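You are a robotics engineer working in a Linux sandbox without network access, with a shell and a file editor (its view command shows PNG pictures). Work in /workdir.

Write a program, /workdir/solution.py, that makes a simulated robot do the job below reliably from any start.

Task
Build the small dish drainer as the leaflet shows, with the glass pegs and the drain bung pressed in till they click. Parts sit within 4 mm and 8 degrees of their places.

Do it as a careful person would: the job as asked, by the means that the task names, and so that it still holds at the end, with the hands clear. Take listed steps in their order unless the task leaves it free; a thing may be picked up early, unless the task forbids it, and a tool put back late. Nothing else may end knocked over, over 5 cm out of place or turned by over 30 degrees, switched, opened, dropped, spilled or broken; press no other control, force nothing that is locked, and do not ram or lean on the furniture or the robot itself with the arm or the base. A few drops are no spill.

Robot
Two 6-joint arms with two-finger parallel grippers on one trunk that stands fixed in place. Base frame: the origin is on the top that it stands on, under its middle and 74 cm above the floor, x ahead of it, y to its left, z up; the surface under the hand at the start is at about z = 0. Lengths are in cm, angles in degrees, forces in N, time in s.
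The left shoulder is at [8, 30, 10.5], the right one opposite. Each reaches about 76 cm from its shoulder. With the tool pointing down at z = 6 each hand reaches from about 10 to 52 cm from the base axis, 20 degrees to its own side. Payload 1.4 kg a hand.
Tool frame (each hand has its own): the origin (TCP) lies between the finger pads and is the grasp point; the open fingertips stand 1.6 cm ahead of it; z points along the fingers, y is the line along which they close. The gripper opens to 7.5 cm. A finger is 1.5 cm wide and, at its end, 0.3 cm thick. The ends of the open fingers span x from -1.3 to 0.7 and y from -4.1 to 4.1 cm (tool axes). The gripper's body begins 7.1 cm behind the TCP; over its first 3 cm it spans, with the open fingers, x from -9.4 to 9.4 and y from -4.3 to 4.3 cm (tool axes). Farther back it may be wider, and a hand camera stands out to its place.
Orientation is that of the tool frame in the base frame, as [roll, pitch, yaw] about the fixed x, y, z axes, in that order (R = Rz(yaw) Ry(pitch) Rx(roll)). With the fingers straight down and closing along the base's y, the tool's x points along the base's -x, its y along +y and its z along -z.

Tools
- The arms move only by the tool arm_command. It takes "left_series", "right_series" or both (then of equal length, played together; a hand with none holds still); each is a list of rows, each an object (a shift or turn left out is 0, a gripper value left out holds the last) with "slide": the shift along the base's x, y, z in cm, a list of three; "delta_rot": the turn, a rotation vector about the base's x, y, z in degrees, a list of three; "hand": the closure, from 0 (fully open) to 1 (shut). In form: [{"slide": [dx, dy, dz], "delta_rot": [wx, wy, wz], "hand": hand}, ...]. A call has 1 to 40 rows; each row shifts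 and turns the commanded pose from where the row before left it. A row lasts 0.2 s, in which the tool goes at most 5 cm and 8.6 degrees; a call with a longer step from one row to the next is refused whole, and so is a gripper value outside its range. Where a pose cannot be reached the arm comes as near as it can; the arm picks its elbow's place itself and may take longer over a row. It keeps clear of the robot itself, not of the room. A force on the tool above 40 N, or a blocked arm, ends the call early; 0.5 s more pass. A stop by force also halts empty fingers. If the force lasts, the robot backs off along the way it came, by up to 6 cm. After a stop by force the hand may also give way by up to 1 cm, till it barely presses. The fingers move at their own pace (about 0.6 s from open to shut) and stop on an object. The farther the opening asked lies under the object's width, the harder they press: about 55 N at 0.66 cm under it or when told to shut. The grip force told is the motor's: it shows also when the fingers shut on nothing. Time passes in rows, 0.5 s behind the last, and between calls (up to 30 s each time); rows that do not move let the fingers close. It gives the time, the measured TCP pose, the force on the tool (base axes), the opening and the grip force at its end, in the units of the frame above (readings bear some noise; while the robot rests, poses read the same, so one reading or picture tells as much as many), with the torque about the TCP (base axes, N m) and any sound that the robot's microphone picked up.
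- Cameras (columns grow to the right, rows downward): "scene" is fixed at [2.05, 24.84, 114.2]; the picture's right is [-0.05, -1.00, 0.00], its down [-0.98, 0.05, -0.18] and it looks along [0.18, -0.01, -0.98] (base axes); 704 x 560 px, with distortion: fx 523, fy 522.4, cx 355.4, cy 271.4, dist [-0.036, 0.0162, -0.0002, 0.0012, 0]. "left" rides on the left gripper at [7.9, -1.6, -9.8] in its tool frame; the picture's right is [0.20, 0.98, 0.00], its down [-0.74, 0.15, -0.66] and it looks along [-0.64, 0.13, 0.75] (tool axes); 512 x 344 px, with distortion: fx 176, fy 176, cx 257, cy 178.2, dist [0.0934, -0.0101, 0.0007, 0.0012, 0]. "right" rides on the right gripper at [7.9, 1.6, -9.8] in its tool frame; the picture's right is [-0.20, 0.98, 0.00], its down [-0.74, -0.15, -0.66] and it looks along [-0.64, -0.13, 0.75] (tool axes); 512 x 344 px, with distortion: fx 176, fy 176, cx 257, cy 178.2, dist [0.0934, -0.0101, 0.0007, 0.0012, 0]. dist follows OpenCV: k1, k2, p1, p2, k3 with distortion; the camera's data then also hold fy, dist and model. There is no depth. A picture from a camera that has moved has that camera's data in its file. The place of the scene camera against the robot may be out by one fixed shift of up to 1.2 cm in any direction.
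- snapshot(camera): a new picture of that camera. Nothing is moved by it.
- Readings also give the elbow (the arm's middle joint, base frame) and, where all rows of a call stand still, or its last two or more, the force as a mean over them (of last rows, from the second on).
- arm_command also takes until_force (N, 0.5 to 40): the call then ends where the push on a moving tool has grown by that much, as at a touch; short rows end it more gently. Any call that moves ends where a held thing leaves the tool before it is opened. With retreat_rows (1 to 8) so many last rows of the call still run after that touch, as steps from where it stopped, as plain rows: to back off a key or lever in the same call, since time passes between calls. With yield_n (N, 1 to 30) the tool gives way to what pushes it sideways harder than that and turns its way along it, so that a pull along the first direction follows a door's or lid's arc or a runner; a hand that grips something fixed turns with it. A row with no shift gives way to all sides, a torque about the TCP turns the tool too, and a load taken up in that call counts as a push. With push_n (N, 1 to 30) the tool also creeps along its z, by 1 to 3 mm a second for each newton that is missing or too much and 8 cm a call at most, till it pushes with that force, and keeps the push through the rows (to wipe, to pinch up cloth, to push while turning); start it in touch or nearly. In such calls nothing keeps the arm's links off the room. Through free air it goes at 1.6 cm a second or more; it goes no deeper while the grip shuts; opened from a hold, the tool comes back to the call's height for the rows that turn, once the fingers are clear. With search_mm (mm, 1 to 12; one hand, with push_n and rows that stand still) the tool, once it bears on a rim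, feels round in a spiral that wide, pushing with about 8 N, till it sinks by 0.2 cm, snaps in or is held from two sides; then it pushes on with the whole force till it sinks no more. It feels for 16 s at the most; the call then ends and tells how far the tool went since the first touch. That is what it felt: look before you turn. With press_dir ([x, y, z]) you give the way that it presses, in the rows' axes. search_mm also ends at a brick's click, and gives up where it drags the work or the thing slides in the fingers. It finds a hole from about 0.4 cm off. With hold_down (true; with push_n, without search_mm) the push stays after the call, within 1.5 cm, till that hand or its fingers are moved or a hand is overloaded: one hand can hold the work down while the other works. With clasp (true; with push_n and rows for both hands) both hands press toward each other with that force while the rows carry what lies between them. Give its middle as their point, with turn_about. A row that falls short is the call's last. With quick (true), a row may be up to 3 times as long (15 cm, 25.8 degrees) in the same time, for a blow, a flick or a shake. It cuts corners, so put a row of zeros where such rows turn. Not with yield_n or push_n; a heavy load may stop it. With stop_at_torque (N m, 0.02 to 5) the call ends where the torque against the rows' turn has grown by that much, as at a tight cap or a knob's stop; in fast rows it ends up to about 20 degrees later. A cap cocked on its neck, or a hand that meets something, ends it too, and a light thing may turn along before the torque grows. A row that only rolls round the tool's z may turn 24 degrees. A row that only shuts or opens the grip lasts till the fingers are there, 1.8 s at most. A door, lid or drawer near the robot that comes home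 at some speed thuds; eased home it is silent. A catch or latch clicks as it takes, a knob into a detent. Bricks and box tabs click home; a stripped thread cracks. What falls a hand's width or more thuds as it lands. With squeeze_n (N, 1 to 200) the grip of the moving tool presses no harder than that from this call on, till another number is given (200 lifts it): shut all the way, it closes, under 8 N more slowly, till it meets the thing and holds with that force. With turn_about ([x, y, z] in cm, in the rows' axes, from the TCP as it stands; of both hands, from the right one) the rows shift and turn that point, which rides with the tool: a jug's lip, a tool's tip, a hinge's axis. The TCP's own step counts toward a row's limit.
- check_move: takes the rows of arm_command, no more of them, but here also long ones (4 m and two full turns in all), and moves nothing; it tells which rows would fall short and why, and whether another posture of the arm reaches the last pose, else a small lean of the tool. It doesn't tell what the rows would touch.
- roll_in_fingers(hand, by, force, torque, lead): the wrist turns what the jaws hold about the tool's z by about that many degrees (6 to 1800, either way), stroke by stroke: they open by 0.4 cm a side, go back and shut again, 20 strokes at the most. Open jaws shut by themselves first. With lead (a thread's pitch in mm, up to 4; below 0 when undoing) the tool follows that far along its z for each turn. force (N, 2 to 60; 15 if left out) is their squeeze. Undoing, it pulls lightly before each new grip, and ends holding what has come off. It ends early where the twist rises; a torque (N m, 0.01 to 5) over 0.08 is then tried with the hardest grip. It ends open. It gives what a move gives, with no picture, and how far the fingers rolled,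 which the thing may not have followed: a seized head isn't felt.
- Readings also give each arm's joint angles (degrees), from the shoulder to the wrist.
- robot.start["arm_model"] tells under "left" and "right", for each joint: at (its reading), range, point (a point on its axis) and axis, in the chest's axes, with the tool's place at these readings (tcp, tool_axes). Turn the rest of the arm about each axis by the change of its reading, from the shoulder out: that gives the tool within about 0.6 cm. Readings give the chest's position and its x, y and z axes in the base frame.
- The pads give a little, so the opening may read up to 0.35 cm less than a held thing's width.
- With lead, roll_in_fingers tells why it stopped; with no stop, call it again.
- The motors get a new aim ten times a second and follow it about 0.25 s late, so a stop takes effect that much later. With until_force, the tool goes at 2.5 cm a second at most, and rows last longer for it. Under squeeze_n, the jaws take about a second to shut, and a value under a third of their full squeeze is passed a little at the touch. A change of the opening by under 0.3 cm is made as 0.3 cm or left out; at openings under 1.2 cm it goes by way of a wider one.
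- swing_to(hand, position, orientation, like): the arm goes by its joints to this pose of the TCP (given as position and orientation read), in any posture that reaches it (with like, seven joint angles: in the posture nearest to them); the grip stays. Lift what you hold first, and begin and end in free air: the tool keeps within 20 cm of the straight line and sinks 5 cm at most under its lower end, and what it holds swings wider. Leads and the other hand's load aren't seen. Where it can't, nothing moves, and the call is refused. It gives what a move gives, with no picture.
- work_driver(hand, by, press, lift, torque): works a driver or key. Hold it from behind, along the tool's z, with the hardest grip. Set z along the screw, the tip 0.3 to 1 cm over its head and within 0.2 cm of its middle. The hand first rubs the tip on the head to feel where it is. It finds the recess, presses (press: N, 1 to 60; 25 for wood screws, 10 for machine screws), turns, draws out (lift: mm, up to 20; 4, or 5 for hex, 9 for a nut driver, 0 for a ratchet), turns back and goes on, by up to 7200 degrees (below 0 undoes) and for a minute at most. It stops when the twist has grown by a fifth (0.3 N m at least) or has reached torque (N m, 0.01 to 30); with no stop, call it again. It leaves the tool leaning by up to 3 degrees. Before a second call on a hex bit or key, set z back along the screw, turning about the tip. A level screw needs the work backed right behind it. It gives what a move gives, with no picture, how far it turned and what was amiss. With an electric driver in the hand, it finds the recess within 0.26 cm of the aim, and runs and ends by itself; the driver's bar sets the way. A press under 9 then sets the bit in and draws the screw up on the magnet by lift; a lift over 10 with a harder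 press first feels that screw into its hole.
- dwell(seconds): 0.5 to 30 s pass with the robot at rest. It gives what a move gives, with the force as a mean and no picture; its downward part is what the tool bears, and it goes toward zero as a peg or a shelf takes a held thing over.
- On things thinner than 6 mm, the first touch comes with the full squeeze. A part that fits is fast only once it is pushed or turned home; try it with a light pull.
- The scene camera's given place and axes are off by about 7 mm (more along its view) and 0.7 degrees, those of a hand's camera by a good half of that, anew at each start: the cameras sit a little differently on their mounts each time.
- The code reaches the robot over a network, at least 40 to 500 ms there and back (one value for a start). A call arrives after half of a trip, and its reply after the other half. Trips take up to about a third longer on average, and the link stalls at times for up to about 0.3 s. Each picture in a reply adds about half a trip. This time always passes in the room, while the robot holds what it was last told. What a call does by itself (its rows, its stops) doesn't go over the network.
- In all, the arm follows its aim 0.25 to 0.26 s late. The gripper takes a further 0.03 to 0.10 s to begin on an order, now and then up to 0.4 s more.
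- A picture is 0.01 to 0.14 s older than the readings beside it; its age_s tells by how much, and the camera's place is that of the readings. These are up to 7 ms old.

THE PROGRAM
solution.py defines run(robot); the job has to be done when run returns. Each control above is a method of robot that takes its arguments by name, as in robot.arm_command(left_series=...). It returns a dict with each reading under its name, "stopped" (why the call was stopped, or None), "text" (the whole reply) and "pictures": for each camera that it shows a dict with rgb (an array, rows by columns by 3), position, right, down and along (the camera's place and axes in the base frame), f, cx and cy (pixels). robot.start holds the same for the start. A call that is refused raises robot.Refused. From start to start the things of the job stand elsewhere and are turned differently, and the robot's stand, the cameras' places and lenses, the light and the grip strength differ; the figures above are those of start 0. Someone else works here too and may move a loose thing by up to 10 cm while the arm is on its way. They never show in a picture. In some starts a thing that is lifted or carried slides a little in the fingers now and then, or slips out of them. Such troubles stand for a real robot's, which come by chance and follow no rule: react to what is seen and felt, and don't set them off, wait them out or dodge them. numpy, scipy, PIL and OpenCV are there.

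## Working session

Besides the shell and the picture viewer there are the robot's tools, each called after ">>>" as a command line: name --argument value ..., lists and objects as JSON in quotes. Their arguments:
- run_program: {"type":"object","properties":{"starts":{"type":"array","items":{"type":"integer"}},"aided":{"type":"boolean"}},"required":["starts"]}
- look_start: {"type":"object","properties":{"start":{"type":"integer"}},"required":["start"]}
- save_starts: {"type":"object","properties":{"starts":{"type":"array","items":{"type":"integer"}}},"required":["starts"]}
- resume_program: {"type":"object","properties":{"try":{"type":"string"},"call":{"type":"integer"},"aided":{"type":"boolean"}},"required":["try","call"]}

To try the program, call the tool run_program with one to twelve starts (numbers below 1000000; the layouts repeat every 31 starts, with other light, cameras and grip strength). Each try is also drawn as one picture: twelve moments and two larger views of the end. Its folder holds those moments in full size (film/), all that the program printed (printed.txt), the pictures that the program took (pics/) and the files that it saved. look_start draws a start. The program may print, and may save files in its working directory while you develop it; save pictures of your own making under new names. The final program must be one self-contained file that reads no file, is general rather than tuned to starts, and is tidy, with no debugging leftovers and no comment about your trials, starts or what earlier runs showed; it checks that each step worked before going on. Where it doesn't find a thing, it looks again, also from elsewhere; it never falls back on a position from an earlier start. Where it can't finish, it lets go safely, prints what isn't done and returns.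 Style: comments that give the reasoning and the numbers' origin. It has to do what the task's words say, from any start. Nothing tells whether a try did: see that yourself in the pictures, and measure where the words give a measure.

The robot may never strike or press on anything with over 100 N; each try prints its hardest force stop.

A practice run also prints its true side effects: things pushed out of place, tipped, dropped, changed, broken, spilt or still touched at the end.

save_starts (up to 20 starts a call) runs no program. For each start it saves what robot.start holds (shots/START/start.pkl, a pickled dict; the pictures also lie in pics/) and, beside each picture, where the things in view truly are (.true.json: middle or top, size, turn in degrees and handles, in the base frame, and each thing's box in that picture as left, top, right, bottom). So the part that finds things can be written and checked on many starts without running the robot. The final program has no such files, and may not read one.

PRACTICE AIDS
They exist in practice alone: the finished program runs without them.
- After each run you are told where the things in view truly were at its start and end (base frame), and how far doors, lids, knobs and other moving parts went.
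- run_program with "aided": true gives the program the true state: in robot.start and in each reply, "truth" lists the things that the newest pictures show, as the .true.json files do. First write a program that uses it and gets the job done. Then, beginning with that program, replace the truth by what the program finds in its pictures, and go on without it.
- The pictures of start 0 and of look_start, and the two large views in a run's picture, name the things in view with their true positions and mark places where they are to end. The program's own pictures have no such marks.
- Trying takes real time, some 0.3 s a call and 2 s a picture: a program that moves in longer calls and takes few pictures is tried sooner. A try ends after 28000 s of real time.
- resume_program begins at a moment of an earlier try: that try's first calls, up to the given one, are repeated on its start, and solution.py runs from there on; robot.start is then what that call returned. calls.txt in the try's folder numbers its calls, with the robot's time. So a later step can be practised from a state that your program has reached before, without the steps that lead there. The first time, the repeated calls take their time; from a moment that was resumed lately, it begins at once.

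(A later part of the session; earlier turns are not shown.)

View /workdir/v/m.png

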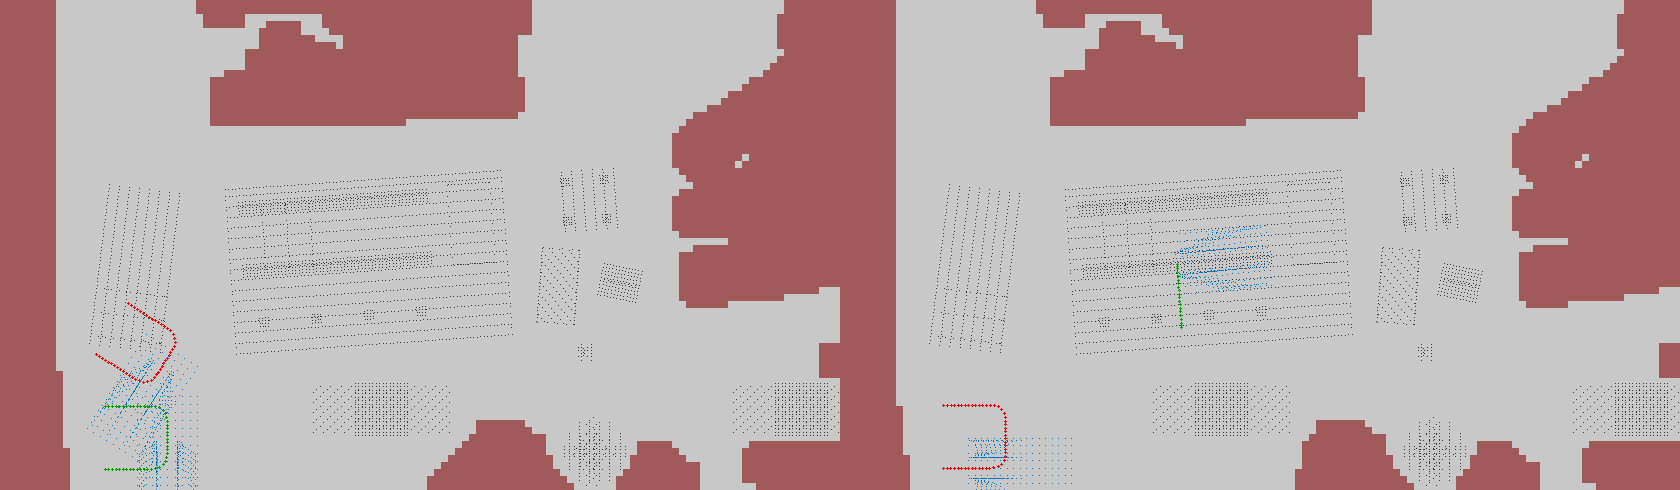

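```bash
cd /workdir; ./build.sh src/dev.py ex10.py
```

```text
2346 solution.py
```

>>> run_program --starts '[124,125,132,136,151,152,153,140,150,144,146,154]' --aided true

```text
start 124: the program ran to its end; ended at 1297 s after 666 calls; force stops 0; side effects: none; picture: runs/027_start124/film.png
truly, at the start (base frame, cm): drainer base middle [27.6, 30.6, 1.2], turned -89.0 degrees; drainer rail middle [44.0, 48.0, 0.9], turned -90.0 degrees; drainer rail middle [44.0, 17.0, 0.9], turned -90.0 degrees; plate hoop middle [18.6, 64.1, 5.1], turned 10.0 degrees; plate hoop middle [21.9, 64.6, 5.1], turned 10.0 degrees; plate hoop middle [25.3, 65.2, 5.1], turned 10.0 degrees; plate hoop middle [28.6, 65.8, 5.1], turned 10.0 degrees; plate hoop middle [32.0, 66.4, 5.1], turned 10.0 degrees; plate hoop middle [35.3, 67.0, 5.1], turned 10.0 degrees; plate hoop middle [38.7, 67.6, 5.1], turned 10.0 degrees; cutlery cup middle [23.1, 4.7, 4.3], turned -87.0 degrees; cup divider middle [24.5, -6.0, 5.7], turned -69.0 degrees; glass peg middle [33.7, 6.1, 5.6], turned -96.0 degrees; glass peg middle [39.3, 5.5, 5.6], turned -96.0 degrees; glass peg middle [33.2, 0.5, 5.6], turned -96.0 degrees; glass peg middle [38.8, 0.0, 5.6], turned -96.0 degrees
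truly, at the end (base frame, cm): drainer base middle [27.6, 30.6, 1.2], turned -90.0 degrees; drainer rail middle [36.5, 35.2, 1.7], turned -89.0 degrees; drainer rail middle [27.5, 35.1, 1.7], turned 91.0 degrees; plate hoop middle [18.7, 64.0, 5.1], turned 10.0 degrees; plate hoop middle [22.0, 64.7, 5.1], turned 10.0 degrees; plate hoop middle [25.4, 65.3, 5.1], turned 10.0 degrees; plate hoop middle [28.7, 65.9, 5.1], turned 10.0 degrees; plate hoop middle [31.9, 38.5, 5.5], turned -90.0 degrees; plate hoop middle [32.0, 41.9, 5.5], turned -89.0 degrees; plate hoop middle [31.9, 45.3, 5.5], turned -90.0 degrees; cutlery cup middle [32.1, 15.7, 5.1], turned -90.0 degrees; cup divider middle [32.1, 15.7, 6.5], turned -90.0 degrees; glass peg middle [34.0, 5.6, 5.6], turned -92.0 degrees; glass peg middle [39.6, 5.5, 5.6], turned -92.0 degrees; glass peg middle [20.0, 38.5, 6.1], turned -31.0 degrees; drain bung middle [20.2, 15.5, 2.1], turned -70.0 degrees
Starting over: the rail was dropped.
Starting over: the hoop was dropped.
Starting over: the hoop was dropped.
Starting over: the cup was dropped.
Starting over: the bung was dropped.
Not done: hoop, hoop, hoop, hoop, peg, peg.

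start 125: the program did not end by itself; ended at 1001 s after 433 calls; force stops 0; side effects: none; picture: runs/027_start125/film.png
truly, at the start (base frame, cm): drainer base middle [26.7, 31.4, 1.2], turned -91.0 degrees; drainer rail middle [42.9, 47.7, 0.9], turned -88.0 degrees; drainer rail middle [44.8, 12.3, 0.9], turned -92.0 degrees; plate hoop middle [12.7, 63.9, 5.1], turned -5.0 degrees; plate hoop middle [16.1, 63.6, 5.1], turned -5.0 degrees; plate hoop middle [19.5, 63.3, 5.1], turned -5.0 degrees; plate hoop middle [22.8, 63.0, 5.1], turned -5.0 degrees; plate hoop middle [26.2, 62.8, 5.1], turned -5.0 degrees; cutlery cup middle [19.4, 4.5, 4.3], turned -87.0 degrees; cup divider middle [25.8, -5.5, 5.7], turned -83.0 degrees; glass peg middle [32.9, 6.3, 5.6], turned -90.0 degrees; glass peg middle [38.5, 6.3, 5.6], turned -90.0 degrees; glass peg middle [32.9, 0.7, 5.6], turned -90.0 degrees; glass peg middle [38.5, 0.7, 5.6], turned -90.0 degrees; drain bung middle [19.0, -6.8, 1.3], turned -108.0 degrees; black filter cartridge middle [42.5, -25.5, 4.0], turned -90.0 degrees
truly, at the end (base frame, cm): drainer base middle [26.7, 31.4, 1.2], turned -91.0 degrees; drainer rail middle [35.7, 35.8, 1.7], turned -91.0 degrees; drainer rail middle [26.7, 36.0, 1.7], turned 89.0 degrees; plate hoop middle [31.3, 39.4, 5.5], turned -91.0 degrees; plate hoop middle [31.3, 42.7, 5.5], turned -91.0 degrees; plate hoop middle [31.4, 46.1, 5.5], turned -91.0 degrees; plate hoop middle [22.8, 63.1, 5.1], turned -5.0 degrees; cutlery cup middle [30.9, 16.3, 5.1], turned 89.0 degrees; cup divider middle [27.7, -13.8, 2.4], turned 104.0 degrees; glass peg middle [33.2, 0.2, 5.6], turned -88.0 degrees; glass peg middle [38.8, 0.4, 5.6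], turned -88.0 degrees; drain bung middle [19.0, -6.8, 1.3], turned -108.0 degrees; filter housing middle [24.5, -16.5, 6.0], turned -90.0 degrees; slotted block middle [25.9, -5.5, 1.1], turned -82.0 degrees; filter housing middle [33.5, -16.5, 6.0], turned -90.0 degrees; seal ring middle [18.0, -43.0, 1.0], turned -90.0 degrees
Starting over: the rail was dropped.
Starting over: the rail was dropped.
Starting over: the cup was dropped.
Starting over: the divider was dropped.

start 132: the program ran to its end; ended at 1975 s after 1007 calls; force stops 0; side effects: none; picture: runs/027_start132/film.png
truly, at the start (base frame, cm): drainer base middle [25.7, 32.0, 1.2], turned -91.0 degrees; drainer rail middle [43.9, 47.7, 0.9], turned -93.0 degrees; drainer rail middle [43.5, 17.3, 0.9], turned -91.0 degrees; plate hoop middle [8.2, 60.1, 5.1], turned 18.0 degrees; plate hoop middle [11.4, 61.1, 5.1], turned 18.0 degrees; plate hoop middle [14.7, 62.2, 5.1], turned 18.0 degrees; plate hoop middle [17.9, 63.2, 5.1], turned 18.0 degrees; plate hoop middle [21.1, 64.2, 5.1], turned 18.0 degrees; plate hoop middle [24.4, 65.3, 5.1], turned 18.0 degrees; plate hoop middle [27.6, 66.3, 5.1], turned 18.0 degrees; cutlery cup middle [19.8, 6.0, 4.3], turned -81.0 degrees; cup divider middle [28.0, -6.9, 5.7], turned -99.0 degrees; glass peg middle [31.2, 5.9, 5.6], turned -75.0 degrees; glass peg middle [36.6, 7.4, 5.6], turned -75.0 degrees; glass peg middle [32.7, 0.5, 5.6], turned -75.0 degrees; glass peg middle [38.1, 2.0, 5.6], turned -75.0 degrees
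truly, at the end (base frame, cm): drainer base middle [25.8, 31.9, 1.2], turned -91.0 degrees; drainer rail middle [34.8, 36.3, 1.7], turned -91.0 degrees; drainer rail middle [25.8, 36.5, 1.7], turned 89.0 degrees; plate hoop middle [8.2, 60.1, 5.1], turned 18.0 degrees; plate hoop middle [11.4, 61.1, 5.1], turned 18.0 degrees; plate hoop middle [14.7, 62.2, 5.1], turned 18.0 degrees; plate hoop middle [17.9, 63.2, 5.1], turned 18.0 degrees; plate hoop middle [30.4, 43.2, 5.5], turned -92.0 degrees; plate hoop middle [30.5, 46.5, 5.5], turned 89.0 degrees; cutlery cup middle [29.8, 16.9, 5.1], turned -91.0 degrees; cup divider middle [26.7, 2.9, 0.2], turned -164.0 degrees; glass peg middle [18.6, 47.6, 6.1], turned -114.0 degrees; glass peg middle [37.1, 6.9, 5.6], turned -71.0 degrees; glass peg middle [18.4, 40.1, 6.1], turned -114.0 degrees; glass peg middle [38.9, 1.6, 5.6], turned -71.0 degrees; drain bung middle [17.9, 17.0, 2.2], turned -66.0 degrees
Starting over: the rail was dropped.
Starting over: the hoop was dropped.
Starting over: the hoop was dropped.
Starting over: the cup was dropped.
Starting over: the divider was dropped.
Leaving it for now: neither arm can take the divider as it lies.
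Starting over: the peg was dropped.
Starting over: the peg was dropped.
Starting over: the peg was not between the fingers, which shut to 0.0 cm.
Starting over: the peg was not between the fingers, which shut to 0.0 cm.
Starting over: the bung is not at its place.
Starting over: the bung was dropped.
Leaving it for now: neither arm can take the divider as it lies.
Not done: hoop, hoop, hoop, hoop, peg, peg, divider.

start 136: the program ran to its end; ended at 1252 s after 943 calls; force stops 0; side effects: none; picture: runs/027_start136/film.png
truly, at the start (base frame, cm): drainer base middle [26.8, 27.1, 1.2], turned -95.0 degrees; drainer rail middle [44.8, 45.1, 0.9], turned -90.0 degrees; drainer rail middle [44.0, 12.0, 0.9], turned -90.0 degrees; plate hoop middle [19.3, 60.7, 5.1], turned -3.0 degrees; plate hoop middle [26.0, 60.4, 5.1], turned -3.0 degrees; plate hoop middle [29.4, 60.3, 5.1], turned -3.0 degrees; plate hoop middle [32.8, 60.1, 5.1], turned -3.0 degrees; plate hoop middle [36.2, 59.9, 5.1], turned -3.0 degrees; plate hoop middle [39.6, 59.8, 5.1], turned -3.0 degrees; cutlery cup middle [17.8, 1.2, 4.3], turned -90.0 degrees; cup divider middle [24.8, -6.7, 5.7], turned -86.0 degrees; glass peg middle [31.4, -3.1, 5.6], turned -59.0 degrees; glass peg middle [36.2, -0.2, 5.6], turned -59.0 degrees; glass peg middle [34.3, -7.9, 5.6], turned -59.0 degrees; glass peg middle [39.0, -5.0, 5.6], turned -59.0 degrees; drain bung middle [7.7, -5.5, 1.3], turned -63.0 degrees
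truly, at the end (base frame, cm): drainer base middle [26.8, 27.1, 1.2], turned -95.0 degrees; drainer rail middle [36.1, 30.8, 1.7], turned -95.0 degrees; drainer rail middle [27.2, 31.6, 1.7], turned 85.0 degrees; plate hoop middle [19.3, 60.8, 5.1], turned -3.0 degrees; plate hoop middle [26.0, 60.4, 5.1], turned -3.0 degrees; plate hoop middle [29.4, 60.3, 5.1], turned -3.0 degrees; plate hoop middle [31.9, 34.8, 5.5], turned -95.0 degrees; plate hoop middle [32.2, 38.0, 5.5], turned 85.0 degrees; plate hoop middle [32.6, 41.3, 5.5], turned -95.0 degrees; cutlery cup middle [30.0, 11.7, 5.1], turned -96.0 degrees; cup divider middle [18.1, -11.3, 0.2], turned 17.0 degrees; glass peg middle [20.7, 43.2, 6.1], turned 35.0 degrees; glass peg middle [36.5, -0.7, 5.6], turned -54.0 degrees; glass peg middle [21.4, 32.1, 2.3], turned 132.0 degrees; glass peg middle [39.8, -5.2, 5.6], turned -54.0 degrees; drain bung middle [-8.8, 26.1, 1.3], turned -106.0 degrees
Starting over: the rail was dropped.
Starting over: the hoop was dropped.
Starting over: the hoop was dropped.
Starting over: the divider was dropped.
Leaving it for now: neither arm can take the divider as it lies.
Starting over: the peg was dropped.
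Leaving it for now: neither arm can take the peg as it lies.
Leaving it for now: neither arm can take the peg as it lies.
Starting over: the bung was not between the fingers, which shut to 2.27 cm.
Starting over: the bung was dropped.
solution.py:639: RuntimeWarning: divide by zero encountered in log
  red, green, blue = np.moveaxis(np.log(np.maximum(rgb, 0) + 3), -1, 0)
solution.py:640: RuntimeWarning: invalid value encountered in subtract
  return np.stack([red - green, blue - green, green], -1)
Leaving it for now: neither arm can take the bung as it lies.
Leaving it for now: neither arm can take the divider as it lies.
Leaving it for now: neither arm can take the peg as it lies.
Leaving it for now: neither arm can take the peg as it lies.
Leaving it for now: neither arm can take the bung as it lies.
Not done: hoop, hoop, hoop, hoop, peg, peg, peg, divider, bung.

start 151: the program ran to its end; ended at 2655 s after 1034 calls; force stops 0; side effects: none; picture: runs/027_start151/film.png
truly, at the start (base frame, cm): drainer base middle [26.0, 31.7, 1.2], turned -90.0 degrees; drainer rail middle [45.2, 47.8, 0.9], turned -93.0 degrees; drainer rail middle [43.6, 16.1, 0.9], turned -90.0 degrees; plate hoop middle [13.5, 65.7, 5.1], turned -3.0 degrees; plate hoop middle [16.9, 65.5, 5.1], turned -3.0 degrees; plate hoop middle [20.3, 65.3, 5.1], turned -3.0 degrees; plate hoop middle [23.7, 65.1, 5.1], turned -3.0 degrees; plate hoop middle [27.1, 64.9, 5.1], turned -3.0 degrees; plate hoop middle [30.5, 64.7, 5.1], turned -3.0 degrees; plate hoop middle [33.9, 64.5, 5.1], turned -3.0 degrees; cutlery cup middle [19.4, 5.8, 4.3], turned -99.0 degrees; cup divider middle [26.8, -6.4, 5.7], turned -94.0 degrees; glass peg middle [33.3, 7.5, 5.6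], turned -104.0 degrees; glass peg middle [38.8, 6.1, 5.6], turned -104.0 degrees; glass peg middle [31.9, 2.0, 5.6], turned -104.0 degrees; glass peg middle [37.4, 0.6, 5.6], turned -104.0 degrees
truly, at the end (base frame, cm): drainer base middle [26.0, 31.7, 1.2], turned -90.0 degrees; drainer rail middle [35.0, 36.2, 1.7], turned 90.0 degrees; drainer rail middle [26.0, 36.3, 1.7], turned 90.0 degrees; plate hoop middle [13.5, 65.8, 5.1], turned -3.0 degrees; plate hoop middle [16.9, 65.6, 5.1], turned -3.0 degrees; plate hoop middle [20.3, 65.3, 5.1], turned -3.0 degrees; plate hoop middle [23.7, 65.1, 5.1], turned -3.0 degrees; plate hoop middle [30.5, 39.6, 5.5], turned -90.0 degrees; plate hoop middle [30.5, 43.1, 5.5], turned -90.0 degrees; cutlery cup middle [30.5, 16.6, 5.1], turned -90.0 degrees; cup divider middle [30.5, 16.6, 6.5], turned -90.0 degrees; glass peg middle [33.6, 6.8, 5.6], turned -100.0 degrees; glass peg middle [39.1, 5.8, 5.6], turned -100.0 degrees; glass peg middle [18.5, 47.2, 6.1], turned 138.0 degrees; drain bung middle [15.2, 16.7, 2.1], turned -94.0 degrees; filter base middle [31.0, -50.0, 3.0], turned -90.0 degrees
Starting over: the rail slipped out of the fingers.
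Starting over: the rail was dropped.
Starting over: the rail slipped out of the fingers.
Starting over: the hoop was dropped.
Starting over: the hoop was dropped.
Starting over: the divider was dropped.
Starting over: the peg was dropped.
Starting over: the bung was not between the fingers, which shut to 0.0 cm.
Starting over: the bung was dropped.
solution.py:639: RuntimeWarning: divide by zero encountered in log
  red, green, blue = np.moveaxis(np.log(np.maximum(rgb, 0) + 3), -1, 0)
Starting over: the bung was not between the fingers, which shut to 1.84 cm.
Leaving it for now: neither arm can take the bung as it lies.
Leaving it for now: neither arm can take the bung as it lies.
Not done: hoop, hoop, hoop, hoop, peg, peg, bung.

start 152: the program did not end by itself; ended at 1252 s after 521 calls; force stops 3, the hardest at 51 N; side effects: none; picture: runs/027_start152/film.png
truly, at the start (base frame, cm): drainer base middle [25.9, 33.9, 1.2], turned -84.0 degrees; drainer rail middle [44.4, 49.9, 0.9], turned -88.0 degrees; drainer rail middle [43.3, 17.2, 0.9], turned -89.0 degrees; plate hoop middle [15.0, 65.8, 5.1], turned -1.0 degrees; plate hoop middle [18.4, 65.8, 5.1], turned -1.0 degrees; plate hoop middle [21.8, 65.7, 5.1], turned -1.0 degrees; plate hoop middle [25.2, 65.7, 5.1], turned -1.0 degrees; plate hoop middle [28.6, 65.6, 5.1], turned -1.0 degrees; plate hoop middle [32.0, 65.6, 5.1], turned -1.0 degrees; plate hoop middle [35.4, 65.6, 5.1], turned -1.0 degrees; cutlery cup middle [21.1, 5.8, 4.3], turned -69.0 degrees; cup divider middle [26.6, -8.5, 5.7], turned -88.0 degrees; glass peg middle [32.8, 5.1, 5.6], turned -103.0 degrees; glass peg middle [38.3, 3.8, 5.6], turned -103.0 degrees; glass peg middle [31.5, -0.4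, 5.6], turned -103.0 degrees; glass peg middle [37.0, -1.7, 5.6], turned -103.0 degrees
truly, at the end (base frame, cm): drainer base middle [25.9, 33.9, 1.2], turned -84.0 degrees; drainer rail middle [34.3, 39.3, 1.7], turned -84.0 degrees; drainer rail middle [25.4, 38.4, 1.7], turned 96.0 degrees; plate hoop middle [15.0, 65.9, 5.1], turned -1.0 degrees; plate hoop middle [18.4, 65.8, 5.1], turned -1.0 degrees; plate hoop middle [21.8, 65.8, 5.1], turned -1.0 degrees; plate hoop middle [25.2, 65.7, 5.1], turned -1.0 degrees; plate hoop middle [29.1, 45.6, 5.5], turned 96.0 degrees; plate hoop middle [37.9, 65.8, 2.6], turned 179.0 degrees; plate hoop middle [28.9, 48.9, 5.5], turned -84.0 degrees; cutlery cup middle [34.0, 9.4, 3.7], turned -80.0 degrees; cup divider middle [26.6, -8.5, 5.7], turned -88.0 degrees; glass peg middle [33.3, 3.1, 5.6], turned -111.0 degrees; glass peg middle [38.5, 2.6, 5.6], turned -99.0 degrees; glass peg middle [32.0, -1.9, 5.6], turned -103.0 degrees; drain bung middle [8.2, 3.2, 1.3], turned -69.0 degrees
Starting over: the hoop was dropped.
Starting over: the hoop was dropped.
Leaving it for now: neither arm can take the hoop as it lies.
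Starting over: the hoop was dropped.
Leaving it for now: neither arm can take the hoop as it lies.
Starting over: the cup was dropped.
Starting over: the cup was not between the fingers, which shut to 0.0 cm.
Starting over: the cup was not between the fingers, which shut to 0.0 cm.
Starting over: the cup was not between the fingers, which shut to 0.0 cm.
Starting over: the cup was not between the fingers, which shut to 0.0 cm.
Starting over: the cup was not between the fingers, which shut to 0.0 cm.
Starting over: the cup was not between the fingers, which shut to 0.0 cm.
Starting over: the cup was not between the fingers, which shut to 0.0 cm.

start 153: the program ran to its end; ended at 1438 s after 578 calls; force stops 0; side effects: none; picture: runs/027_start153/film.png
truly, at the start (base frame, cm): drainer base middle [27.3, 31.6, 1.2], turned -96.0 degrees; drainer rail middle [44.6, 46.2, 0.9], turned -90.0 degrees; drainer rail middle [44.0, 17.0, 0.9], turned -90.0 degrees; plate hoop middle [12.2, 64.3, 5.1], turned 7.0 degrees; plate hoop middle [15.6, 64.7, 5.1], turned 7.0 degrees; plate hoop middle [18.9, 65.1, 5.1], turned 7.0 degrees; plate hoop middle [22.3, 65.5, 5.1], turned 7.0 degrees; plate hoop middle [25.7, 65.8, 5.1], turned 7.0 degrees; plate hoop middle [29.1, 66.2, 5.1], turned 7.0 degrees; plate hoop middle [32.4, 66.6, 5.1], turned 7.0 degrees; cutlery cup middle [15.4, 6.0, 4.3], turned -90.0 degrees; cup divider middle [24.4, -6.9, 5.7], turned -87.0 degrees; glass peg middle [31.1, 4.5, 5.6], turned -84.0 degrees; glass peg middle [36.7, 5.1, 5.6], turned -84.0 degrees; glass peg middle [31.7, -1.1, 5.6], turned -84.0 degrees; glass peg middle [37.3, -0.5, 5.6], turned -84.0 degrees
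truly, at the end (base frame, cm): drainer base middle [29.1, 23.4, 1.9], turned -66.0 degrees; drainer rail middle [35.4, 31.2, 2.2], turned -66.0 degrees; drainer rail middle [27.2, 27.5, 2.2], turned 114.0 degrees; plate hoop middle [12.2, 64.3, 5.1], turned 7.0 degrees; plate hoop middle [15.5, 64.7, 5.1], turned 7.0 degrees; plate hoop middle [18.9, 65.1, 5.1], turned 7.0 degrees; plate hoop middle [22.3, 65.5, 5.1], turned 7.0 degrees; plate hoop middle [27.0, 39.0, 5.6], turned -66.0 degrees; plate hoop middle [29.1, 66.2, 5.1], turned 7.0 degrees; cutlery cup middle [39.3, 11.9, 6.4], turned -66.0 degrees; cup divider middle [21.9, 5.5, 0.2], turned -117.0 degrees; glass peg middle [15.8, 34.6, 6.2], turned 67.0 degrees; glass peg middle [37.3, 4.0, 5.6], turned -77.0 degrees; glass peg middle [18.9, 27.8, 6.5], turned -101.0 degrees; glass peg middle [37.7, -1.3, 5.6], turned -84.0 degrees; drain bung middle [29.5, 6.7, 4.2], turned 42.0 degrees
Starting over: the rail is not at its place.
Starting over: the rail was dropped.
Starting over: the hoop was dropped.
Leaving it for now: neither arm can take the hoop as it lies.
Leaving it for now: neither arm can take the hoop as it lies.
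Starting over: the hoop was dropped.
Leaving it for now: neither arm can take the hoop as it lies.
Leaving it for now: neither arm can take the hoop as it lies.
Starting over: the divider was dropped.
Leaving it for now: neither arm can take the divider as it lies.
Starting over: the peg was dropped.
Starting over: the bung was dropped.
Starting over: the bung did not click.
Leaving it for now: neither arm can take the bung as it lies.
Leaving it for now: neither arm can take the hoop as it lies.
Leaving it for now: neither arm can take the hoop as it lies.
Leaving it for now: neither arm can take the hoop as it lies.
Leaving it for now: neither arm can take the hoop as it lies.
Leaving it for now: neither arm can take the divider as it lies.
Leaving it for now: neither arm can take the bung as it lies.
Not done: hoop, hoop, hoop, hoop, hoop, hoop, peg, peg, divider, bung.

start 140: the program ran to its end; ended at 2202 s after 1344 calls; force stops 0; side effects: none; picture: runs/027_start140/film.png
truly, at the start (base frame, cm): drainer base middle [27.4, 7.6, 1.2], turned -91.0 degrees; drainer rail middle [49.0, 23.0, 0.9], turned -90.0 degrees; drainer rail middle [47.3, -6.5, 0.9], turned -88.0 degrees; plate hoop middle [24.0, 37.2, 5.1], turned 8.0 degrees; plate hoop middle [27.3, 37.7, 5.1], turned 8.0 degrees; plate hoop middle [30.7, 38.2, 5.1], turned 8.0 degrees; plate hoop middle [34.1, 38.7, 5.1], turned 8.0 degrees; plate hoop middle [37.4, 39.2, 5.1], turned 8.0 degrees; plate hoop middle [40.8, 39.7, 5.1], turned 8.0 degrees; plate hoop middle [44.2, 40.1, 5.1], turned 8.0 degrees; cutlery cup middle [22.6, -19.8, 4.3], turned -88.0 degrees; cup divider middle [32.8, -32.4, 5.7], turned -90.0 degrees; glass peg middle [36.0, -16.6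, 5.6], turned -89.0 degrees; glass peg middle [41.6, -16.5, 5.6], turned -89.0 degrees; glass peg middle [36.1, -22.2, 5.6], turned -89.0 degrees; glass peg middle [41.7, -22.1, 5.6], turned -89.0 degrees
truly, at the end (base frame, cm): drainer base middle [27.4, 7.6, 1.2], turned -91.0 degrees; drainer rail middle [27.4, 12.1, 1.7], turned 90.0 degrees; drainer rail middle [36.4, 12.0, 1.7], turned -90.0 degrees; plate hoop middle [23.9, 37.2, 5.1], turned 8.0 degrees; plate hoop middle [27.3, 37.7, 5.1], turned 8.0 degrees; plate hoop middle [30.7, 38.2, 5.1], turned 8.0 degrees; plate hoop middle [34.0, 38.7, 5.1], turned 8.0 degrees; plate hoop middle [31.9, 15.5, 5.5], turned 89.0 degrees; plate hoop middle [32.0, 18.8, 5.5], turned 89.0 degrees; plate hoop middle [32.0, 22.3, 5.5], turned 89.0 degrees; cutlery cup middle [31.8, -7.5, 5.1], turned -90.0 degrees; cup divider middle [36.7, -26.9, 0.2], turned -88.0 degrees; glass peg middle [20.0, 23.2, 6.1], turned -49.0 degrees; glass peg middle [42.3, -16.4, 5.6], turned -90.0 degrees; glass peg middle [20.0, 15.7, 6.1], turned -28.0 degrees; glass peg middle [42.3, -22.1, 5.6], turned -90.0 degrees
Starting over: the rail was dropped.
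Leaving it for now: neither arm can take the rail as it lies.
Starting over: the hoop was dropped.
Starting over: the hoop slipped out of the fingers.
Starting over: the hoop was dropped.
Starting over: the hoop was dropped.
Starting over: the cup was dropped.
Starting over: the divider was dropped.
Leaving it for now: neither arm can take the divider as it lies.
Starting over: the peg was dropped.
Leaving it for now: neither arm can take the divider as it lies.
Not done: hoop, hoop, hoop, hoop, peg, peg, divider.

start 150: the program ran to its end; ended at 3437 s after 1710 calls; force stops 0; side effects: none; picture: runs/027_start150/film.png
truly, at the start (base frame, cm): drainer base middle [27.6, 11.5, 1.2], turned -92.0 degrees; drainer rail middle [43.6, 26.8, 0.9], turned -92.0 degrees; drainer rail middle [43.7, -2.7, 0.9], turned -93.0 degrees; plate hoop middle [12.0, 47.9, 5.1], turned -16.0 degrees; plate hoop middle [15.3, 46.9, 5.1], turned -16.0 degrees; plate hoop middle [18.5, 45.9, 5.1], turned -16.0 degrees; plate hoop middle [21.8, 45.0, 5.1], turned -16.0 degrees; plate hoop middle [25.0, 44.0, 5.1], turned -16.0 degrees; plate hoop middle [28.3, 43.1, 5.1], turned -16.0 degrees; plate hoop middle [31.6, 42.1, 5.1], turned -16.0 degrees; cutlery cup middle [18.4, -15.9, 4.3], turned -91.0 degrees; cup divider middle [23.5, -25.2, 5.7], turned -82.0 degrees; glass peg middle [31.0, -13.8, 5.6], turned -91.0 degrees; glass peg middle [36.6, -13.9, 5.6], turned -91.0 degrees; glass peg middle [30.9, -19.4, 5.6], turned -91.0 degrees; glass peg middle [36.5, -19.5, 5.6], turned -91.0 degrees
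truly, at the end (base frame, cm): drainer base middle [27.4, 11.0, 1.2], turned -91.0 degrees; drainer rail middle [36.4, 15.3, 1.7], turned -91.0 degrees; drainer rail middle [27.4, 15.4, 1.7], turned -91.0 degrees; plate hoop middle [31.9, 18.7, 5.5], turned -91.0 degrees; plate hoop middle [32.0, 22.2, 5.5], turned -91.0 degrees; plate hoop middle [32.0, 25.8, 5.5], turned -91.0 degrees; plate hoop middle [21.8, 45.0, 5.1], turned -16.0 degrees; plate hoop middle [25.1, 44.1, 5.1], turned -16.0 degrees; plate hoop middle [28.3, 43.1, 5.1], turned -16.0 degrees; plate hoop middle [31.6, 42.1, 5.1], turned -16.0 degrees; cutlery cup middle [31.6, -4.2, 5.1], turned -91.0 degrees; cup divider middle [31.6, -4.2, 6.5], turned -91.0 degrees; glass peg middle [31.4, -14.2, 5.6], turned -85.0 degrees; glass peg middle [37.0, -13.8, 5.6], turned -85.0 degrees; glass peg middle [20.1, 26.6, 6.1], turned 121.0 degrees; glass peg middle [20.0, 19.1, 6.1], turned -53.0 degrees
Starting over: the cup was dropped.
Starting over: the peg was dropped.
Starting over: the peg did not go into its seat from this grip.
Starting over: the bung was dropped.
Leaving it for now: neither arm can take the bung as it lies.
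Starting over: the rail did not stay in its seat.
Starting over: the hoop was dropped.
Leaving it for now: neither arm can take the bung as it lies.
Not done: hoop, hoop, hoop, hoop, peg, peg, bung.

start 144: the program did not end by itself; ended at 981 s after 472 calls; force stops 0; side effects: none; picture: runs/027_start144/film.png
truly, at the start (base frame, cm): drainer base middle [25.8, 31.7, 1.2], turned -89.0 degrees; drainer rail middle [43.1, 53.8, 0.9], turned -91.0 degrees; drainer rail middle [43.6, 13.3, 0.9], turned -93.0 degrees; plate hoop middle [16.5, 61.0, 5.1], turned 2.0 degrees; plate hoop middle [19.9, 61.2, 5.1], turned 2.0 degrees; plate hoop middle [23.3, 61.3, 5.1], turned 2.0 degrees; plate hoop middle [30.1, 61.6, 5.1], turned 2.0 degrees; plate hoop middle [33.5, 61.7, 5.1], turned 2.0 degrees; plate hoop middle [36.9, 61.9, 5.1], turned 2.0 degrees; cutlery cup middle [16.9, 6.6, 4.3], turned -95.0 degrees; cup divider middle [23.9, -7.1, 5.7], turned -111.0 degrees; glass peg middle [31.0, 3.1, 5.6], turned -81.0 degrees; glass peg middle [36.6, 4.0, 5.6], turned -81.0 degrees; glass peg middle [31.9, -2.4, 5.6], turned -81.0 degrees; glass peg middle [37.4, -1.5, 5.6], turned -81.0 degrees; drain bung middle [10.4, -4.7, 1.3], turned -66.0 degrees
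truly, at the end (base frame, cm): drainer base middle [25.8, 31.7, 1.2], turned -89.0 degrees; drainer rail middle [34.7, 36.3, 1.7], turned -89.0 degrees; drainer rail middle [25.7, 36.2, 1.7], turned 91.0 degrees; plate hoop middle [16.6, 61.0, 5.1], turned 2.0 degrees; plate hoop middle [20.0, 61.2, 5.1], turned 2.0 degrees; plate hoop middle [23.4, 61.3, 5.1], turned 2.0 degrees; plate hoop middle [26.8, 61.5, 5.1], turned 2.0 degrees; plate hoop middle [30.2, 61.6, 5.1], turned 2.0 degrees; plate hoop middle [33.6, 61.7, 5.1], turned 2.0 degrees; plate hoop middle [50.5, 45.2, 0.5], turned 16.0 degrees; cutlery cup middle [16.9, 6.6, 4.3], turned -95.0 degrees; cup divider middle [23.9, -7.1, 5.7], turned -111.0 degrees; glass peg middle [31.0, 3.1, 5.6], turned -81.0 degrees; glass peg middle [36.6, 4.0, 5.6], turned -81.0 degrees; glass peg middle [31.9, -2.4, 5.6], turned -81.0 degrees; drain bung middle [10.4, -4.7, 1.3], turned -66.0 degrees
Starting over: the hoop was dropped.
Starting over: the hoop was not between the fingers, which shut to 0.0 cm.
Starting over: the hoop was not between the fingers, which shut to 0.0 cm.
Starting over: the hoop was not between the fingers, which shut to 0.0 cm.
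Starting over: the hoop was not between the fingers, which shut to 0.0 cm.

start 146: the program ran to its end; ended at 1609 s after 656 calls; force stops 0; side effects: none; picture: runs/027_start146/film.png
truly, at the start (base frame, cm): drainer base middle [26.6, 32.6, 1.2], turned -98.0 degrees; drainer rail middle [44.0, 48.0, 0.9], turned -90.0 degrees; drainer rail middle [44.0, 17.0, 0.9], turned -90.0 degrees; plate hoop middle [10.5, 66.4, 5.1], turned -11.0 degrees; plate hoop middle [13.8, 65.7, 5.1], turned -11.0 degrees; plate hoop middle [17.2, 65.1, 5.1], turned -11.0 degrees; plate hoop middle [20.5, 64.4, 5.1], turned -11.0 degrees; plate hoop middle [23.9, 63.8, 5.1], turned -11.0 degrees; plate hoop middle [27.2, 63.2, 5.1], turned -11.0 degrees; plate hoop middle [30.5, 62.5, 5.1], turned -11.0 degrees; cutlery cup middle [20.0, 5.5, 4.3], turned -96.0 degrees; cup divider middle [23.9, -3.6, 5.7], turned -107.0 degrees; glass peg middle [33.7, 2.9, 5.6], turned -113.0 degrees; glass peg middle [31.5, -2.3, 5.6], turned -113.0 degrees; glass peg middle [36.6, -4.5, 5.6], turned -113.0 degrees; drain bung middle [6.0, 6.3, 1.3], turned -52.0 degrees
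truly, at the end (base frame, cm): drainer base middle [26.6, 32.6, 1.2], turned -98.0 degrees; drainer rail middle [36.1, 35.8, 1.7], turned -98.0 degrees; drainer rail middle [27.1, 37.1, 1.7], turned 82.0 degrees; plate hoop middle [32.0, 39.9, 5.5], turned -98.0 degrees; plate hoop middle [32.5, 43.0, 5.5], turned -98.0 degrees; plate hoop middle [33.0, 46.5, 5.5], turned -98.0 degrees; plate hoop middle [20.5, 64.5, 5.1], turned -11.0 degrees; plate hoop middle [23.9, 63.8, 5.1], turned -11.0 degrees; plate hoop middle [27.2, 63.2, 5.1], turned -11.0 degrees; plate hoop middle [30.5, 62.5, 5.1], turned -11.0 degrees; cutlery cup middle [29.0, 17.2, 5.1], turned -98.0 degrees; cup divider middle [20.2, -16.5, 2.4], turned 73.0 degrees; glass peg middle [33.9, 2.2, 5.6], turned -110.0 degrees; glass peg middle [39.2, 0.3, 5.6], turned -110.0 degrees; glass peg middle [21.3, 49.0, 6.1], turned -18.0 degrees; glass peg middle [20.3, 41.6, 6.1], turned -3.0 degrees
Starting over: the rail was dropped.
Starting over: the cup was dropped.
Starting over: the divider was dropped.
Leaving it for now: neither arm can take the divider as it lies.
Starting over: the peg was dropped.
Starting over: the bung was dropped.
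Starting over: the bung is not at its place.
Starting over: the bung is not at its place.
Starting over: the bung is not at its place.
Leaving it for now: neither arm can take the bung as it lies.
Leaving it for now: neither arm can take the divider as it lies.
Leaving it for now: neither arm can take the bung as it lies.
Not done: hoop, hoop, hoop, hoop, peg, peg, divider, bung.

start 154: the program ran to its end; ended at 2629 s after 1209 calls; force stops 7, the hardest at 49 N; side effects: none; picture: runs/027_start154/film.png
truly, at the start (base frame, cm): drainer base middle [28.2, 32.1, 1.2], turned -91.0 degrees; drainer rail middle [44.0, 48.0, 0.9], turned -90.0 degrees; drainer rail middle [44.0, 16.5, 0.9], turned -89.0 degrees; plate hoop middle [12.0, 60.3, 5.1], turned 14.0 degrees; plate hoop middle [15.3, 61.1, 5.1], turned 14.0 degrees; plate hoop middle [18.6, 61.9, 5.1], turned 14.0 degrees; plate hoop middle [21.9, 62.7, 5.1], turned 14.0 degrees; plate hoop middle [25.2, 63.6, 5.1], turned 14.0 degrees; plate hoop middle [28.5, 64.4, 5.1], turned 14.0 degrees; plate hoop middle [31.8, 65.2, 5.1], turned 14.0 degrees; cutlery cup middle [18.1, 6.5, 4.3], turned -98.0 degrees; cup divider middle [24.3, -7.4, 5.7], turned -86.0 degrees; glass peg middle [32.0, 3.8, 5.6], turned -93.0 degrees; glass peg middle [37.6, 3.5, 5.6], turned -93.0 degrees; glass peg middle [31.7, -1.8, 5.6], turned -93.0 degrees; glass peg middle [37.3, -2.1, 5.6], turned -93.0 degrees
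truly, at the end (base frame, cm): drainer base middle [28.2, 32.2, 1.2], turned -91.0 degrees; drainer rail middle [37.3, 36.4, 1.7], turned -91.0 degrees; drainer rail middle [28.2, 36.6, 1.7], turned 89.0 degrees; plate hoop middle [12.0, 60.3, 5.1], turned 14.0 degrees; plate hoop middle [25.2, 63.5, 5.1], turned 14.0 degrees; plate hoop middle [26.9, 64.0, 6.9], turned 14.0 degrees; plate hoop middle [32.9, 46.7, 5.5], turned -91.0 degrees; cutlery cup middle [32.3, 17.1, 5.1], turned -91.0 degrees; cup divider middle [37.2, 24.2, 2.8], turned 100.0 degrees; glass peg middle [34.4, 2.5, 5.6], turned -77.0 degrees; glass peg middle [39.9, 3.8, 5.6], turned -77.0 degrees; glass peg middle [21.0, 47.8, 6.1], turned 9.0 degrees; glass peg middle [20.9, 40.3, 6.1], turned -105.0 degrees; drain bung middle [20.4, 17.3, 2.2], turned 5.0 degrees; seal ring middle [18.0, -52.0, 1.0], turned -90.0 degrees; seal ring middle [18.0, -43.0, 1.0], turned -90.0 degrees
Starting over: the rail was dropped.
Starting over: the hoop was dropped.
Leaving it for now: neither arm can take the hoop as it lies.
Leaving it for now: neither arm can take the hoop as it lies.
Leaving it for now: neither arm can take the hoop as it lies.
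Leaving it for now: neither arm can take the hoop as it lies.
Starting over: the cup was dropped.
Starting over: the cup was not between the fingers, which shut to 0.0 cm.
Starting over: the cup was not between the fingers, which shut to 0.0 cm.
Starting over: the cup was not between the fingers, which shut to 0.0 cm.
Starting over: the cup was not between the fingers, which shut to 0.0 cm.
Starting over: the cup was not between the fingers, which shut to 0.0 cm.
Starting over: the cup was not between the fingers, which shut to 0.0 cm.
Starting over: the cup was not between the fingers, which shut to 0.0 cm.
Starting over: the cup was not between the fingers, which shut to 0.0 cm.
Starting over: the cup was not between the fingers, which shut to 0.0 cm.
Starting over: the peg was dropped.
Starting over: the bung is not at its place.
Starting over: the bung was dropped.
Leaving it for now: neither arm can take the hoop as it lies.
Leaving it for now: neither arm can take the hoop as it lies.
Leaving it for now: neither arm can take the hoop as it lies.
Leaving it for now: neither arm can take the hoop as it lies.
Starting over: the cup was not between the fingers, which shut to 0.0 cm.
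Starting over: the cup was not between the fingers, which shut to 0.0 cm.
Starting over: the cup was not between the fingers, which shut to 0.0 cm.
Starting over: the cup was not between the fingers, which shut to 0.0 cm.
Starting over: the cup was not between the fingers, which shut to 0.0 cm.
Starting over: the cup was not between the fingers, which shut to 0.0 cm.
Starting over: the cup was not between the fingers, which shut to 0.0 cm.
Starting over: the cup was not between the fingers, which shut to 0.0 cm.
Starting over: the cup was not between the fingers, which shut to 0.0 cm.
Starting over: the divider stand is not at its place.
Starting over: the divider was dropped.
Leaving it for now: neither arm can take the divider as it lies.
Not done: hoop, hoop, hoop, hoop, hoop, hoop, peg, peg, divider.
```

```bash
cd /workdir; cp -r src src_027; ls runs/027_start125 runs/027_start152 runs/027_start144; for s in 125 152 144; do echo "# $s"; tail -3 runs/027_start$s/calls.txt; tail -3 runs/027_start$s/printed.txt | cut -c1-200; tail -3 runs/027_start$s/say.txt | cut -c1-250; done
```

```text
runs/027_start125:
calls.txt
film
film.png
pics
printed.txt
say.txt
solution.py

runs/027_start144:
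calls.txt
film
film.png
pics
printed.txt
say.txt
solution.py

runs/027_start152:
calls.txt
film
film.png
pics
printed.txt
say.txt
solution.py
# 125
431 996.6 s snapshot
432 999.8 s arm_command
433 1000.2 s snapshot
Starting over: the rail was dropped.
Starting over: the cup was dropped.
Starting over: the divider was dropped.
 TRACE v104 [25.58 -5.64  9.88] 98/0.75 [ 27.4 -13.6   2.2] [ 0.25 -0.97 -0.03] 83/0.71 [ 27.4 -13.6   2.2] [-0.25  0.97  0.04] 77/0.72 [ 27.3 -13.7   2.6] [ 0.23 -0.97 -0.02]
 TRACE v111 [ 27.39 -13.6    2.24] 81/0.60 [ 27.8 -13.5   2.2] [ 0.24 -0.97 -0.  ] 71/0.61 [ 27.8 -13.4   2.1] [ 0.24 -0.97  0.  ] 70/0.61 [ 27.8 -13.4   2.2] [ 0.24 -0.97  0.  ]
 TRACE v118 [30.33 16.87  1.2 ] 78/0.91 [ 27.4 -13.8   2.1] [ 0.24 -0.97 -0.01] 15/0.50 [25.4 -5.6  5.4] [-0.04 -0.01  1.  ] 5/0.55 [ 18.8 -10.7  12.3] [-0.25  0.96 -0.16]
# 152
519 1247.6 s snapshot
520 1250.8 s arm_command
521 1251.2 s snapshot
Starting over: the cup was not between the fingers, which shut to 0.0 cm.
Starting over: the cup was not between the fingers, which shut to 0.0 cm.
Starting over: the cup was not between the fingers, which shut to 0.0 cm.
TROUBLE the cup was not between the fingers, which shut to 0.0 cm
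== cup 8 506
 SEARCH cup
# 144
470 977.5 s snapshot
471 980.5 s arm_command
472 980.6 s snapshot
Starting over: the hoop was not between the fingers, which shut to 0.0 cm.
Starting over: the hoop was not between the fingers, which shut to 0.0 cm.
Starting over: the hoop was not between the fingers, which shut to 0.0 cm.
 SEARCH hoop
 TRACE v168 [34.58 59.8   3.49] 118/0.69 [34.4 59.7  3.5] [ 0.   -1.    0.08] 103/0.71 [51.  45.2  0.5] [-0.27  0.96  0.04] 87/0.68 [51.1 45.2  0.2] [-0.25  0.96  0.12]
 TRACE v175 [50.98 45.19  0.52] 116/0.62 [51.6 44.7  1.2] [-0.23  0.97 -0.09] 112/0.61 [51.6 44.7  1.3] [-0.23  0.97 -0.09] 85/0.65 [34.7 59.4  3.4] [ 0.01 -1.    0.06]
```

```bash
cd /workdir; free -m; cat /sys/fs/cgroup/memory.max /sys/fs/cgroup/memory.peak /sys/fs/cgroup/memory.events 2>/dev/null; dmesg 2>/dev/null | tail -5; nproc; df -h /workdir | tail -1; ls -la --time-style=full-iso runs/027_start*/say.txt runs/027_start*/log.pkl | awk '{print $5,$7,$9}'; ulimit -a | grep -i "mem\|cpu"
```

```text
               total        used        free      shared  buff/cache   available
Mem:            3984         298        3755          13         108        3686
Swap:              0           0           0
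2
/dev/vda        252G   16G   66G  20% /
177940618 05:47:52.959112341 runs/027_start124/log.pkl
30123 05:47:47.588970344 runs/027_start124/say.txt
14357 05:41:58.599099389 runs/027_start125/say.txt
240589550 05:58:56.675136599 runs/027_start132/log.pkl
66200 05:58:56.282785637 runs/027_start132/say.txt
186721794 05:47:20.803111166 runs/027_start136/log.pkl
27580 05:47:13.859110912 runs/027_start136/say.txt
407835360 06:01:54.643143104 runs/027_start140/log.pkl
41928 06:01:50.007142934 runs/027_start140/say.txt
9415 05:39:16.179093453 runs/027_start144/say.txt
232528967 05:49:28.019115815 runs/027_start146/log.pkl
18149 05:49:17.343115425 runs/027_start146/say.txt
399649463 06:26:17.791196581 runs/027_start150/log.pkl
98559 06:26:13.919196439 runs/027_start150/say.txt
393098984 06:04:27.191148679 runs/027_start151/log.pkl
33993 06:04:15.259148243 runs/027_start151/say.txt
16689 05:45:31.685753745 runs/027_start152/say.txt
175862423 05:50:56.575119052 runs/027_start153/log.pkl
22063 05:50:46.139118670 runs/027_start153/say.txt
412137683 06:05:41.039151378 runs/027_start154/log.pkl
38602 06:05:32.871151080 runs/027_start154/say.txt
max locked memory           (kbytes, -l) 8192
max memory size             (kbytes, -m) unlimited
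cpu time                   (seconds, -t) unlimited
virtual memory              (kbytes, -v) unlimited
```

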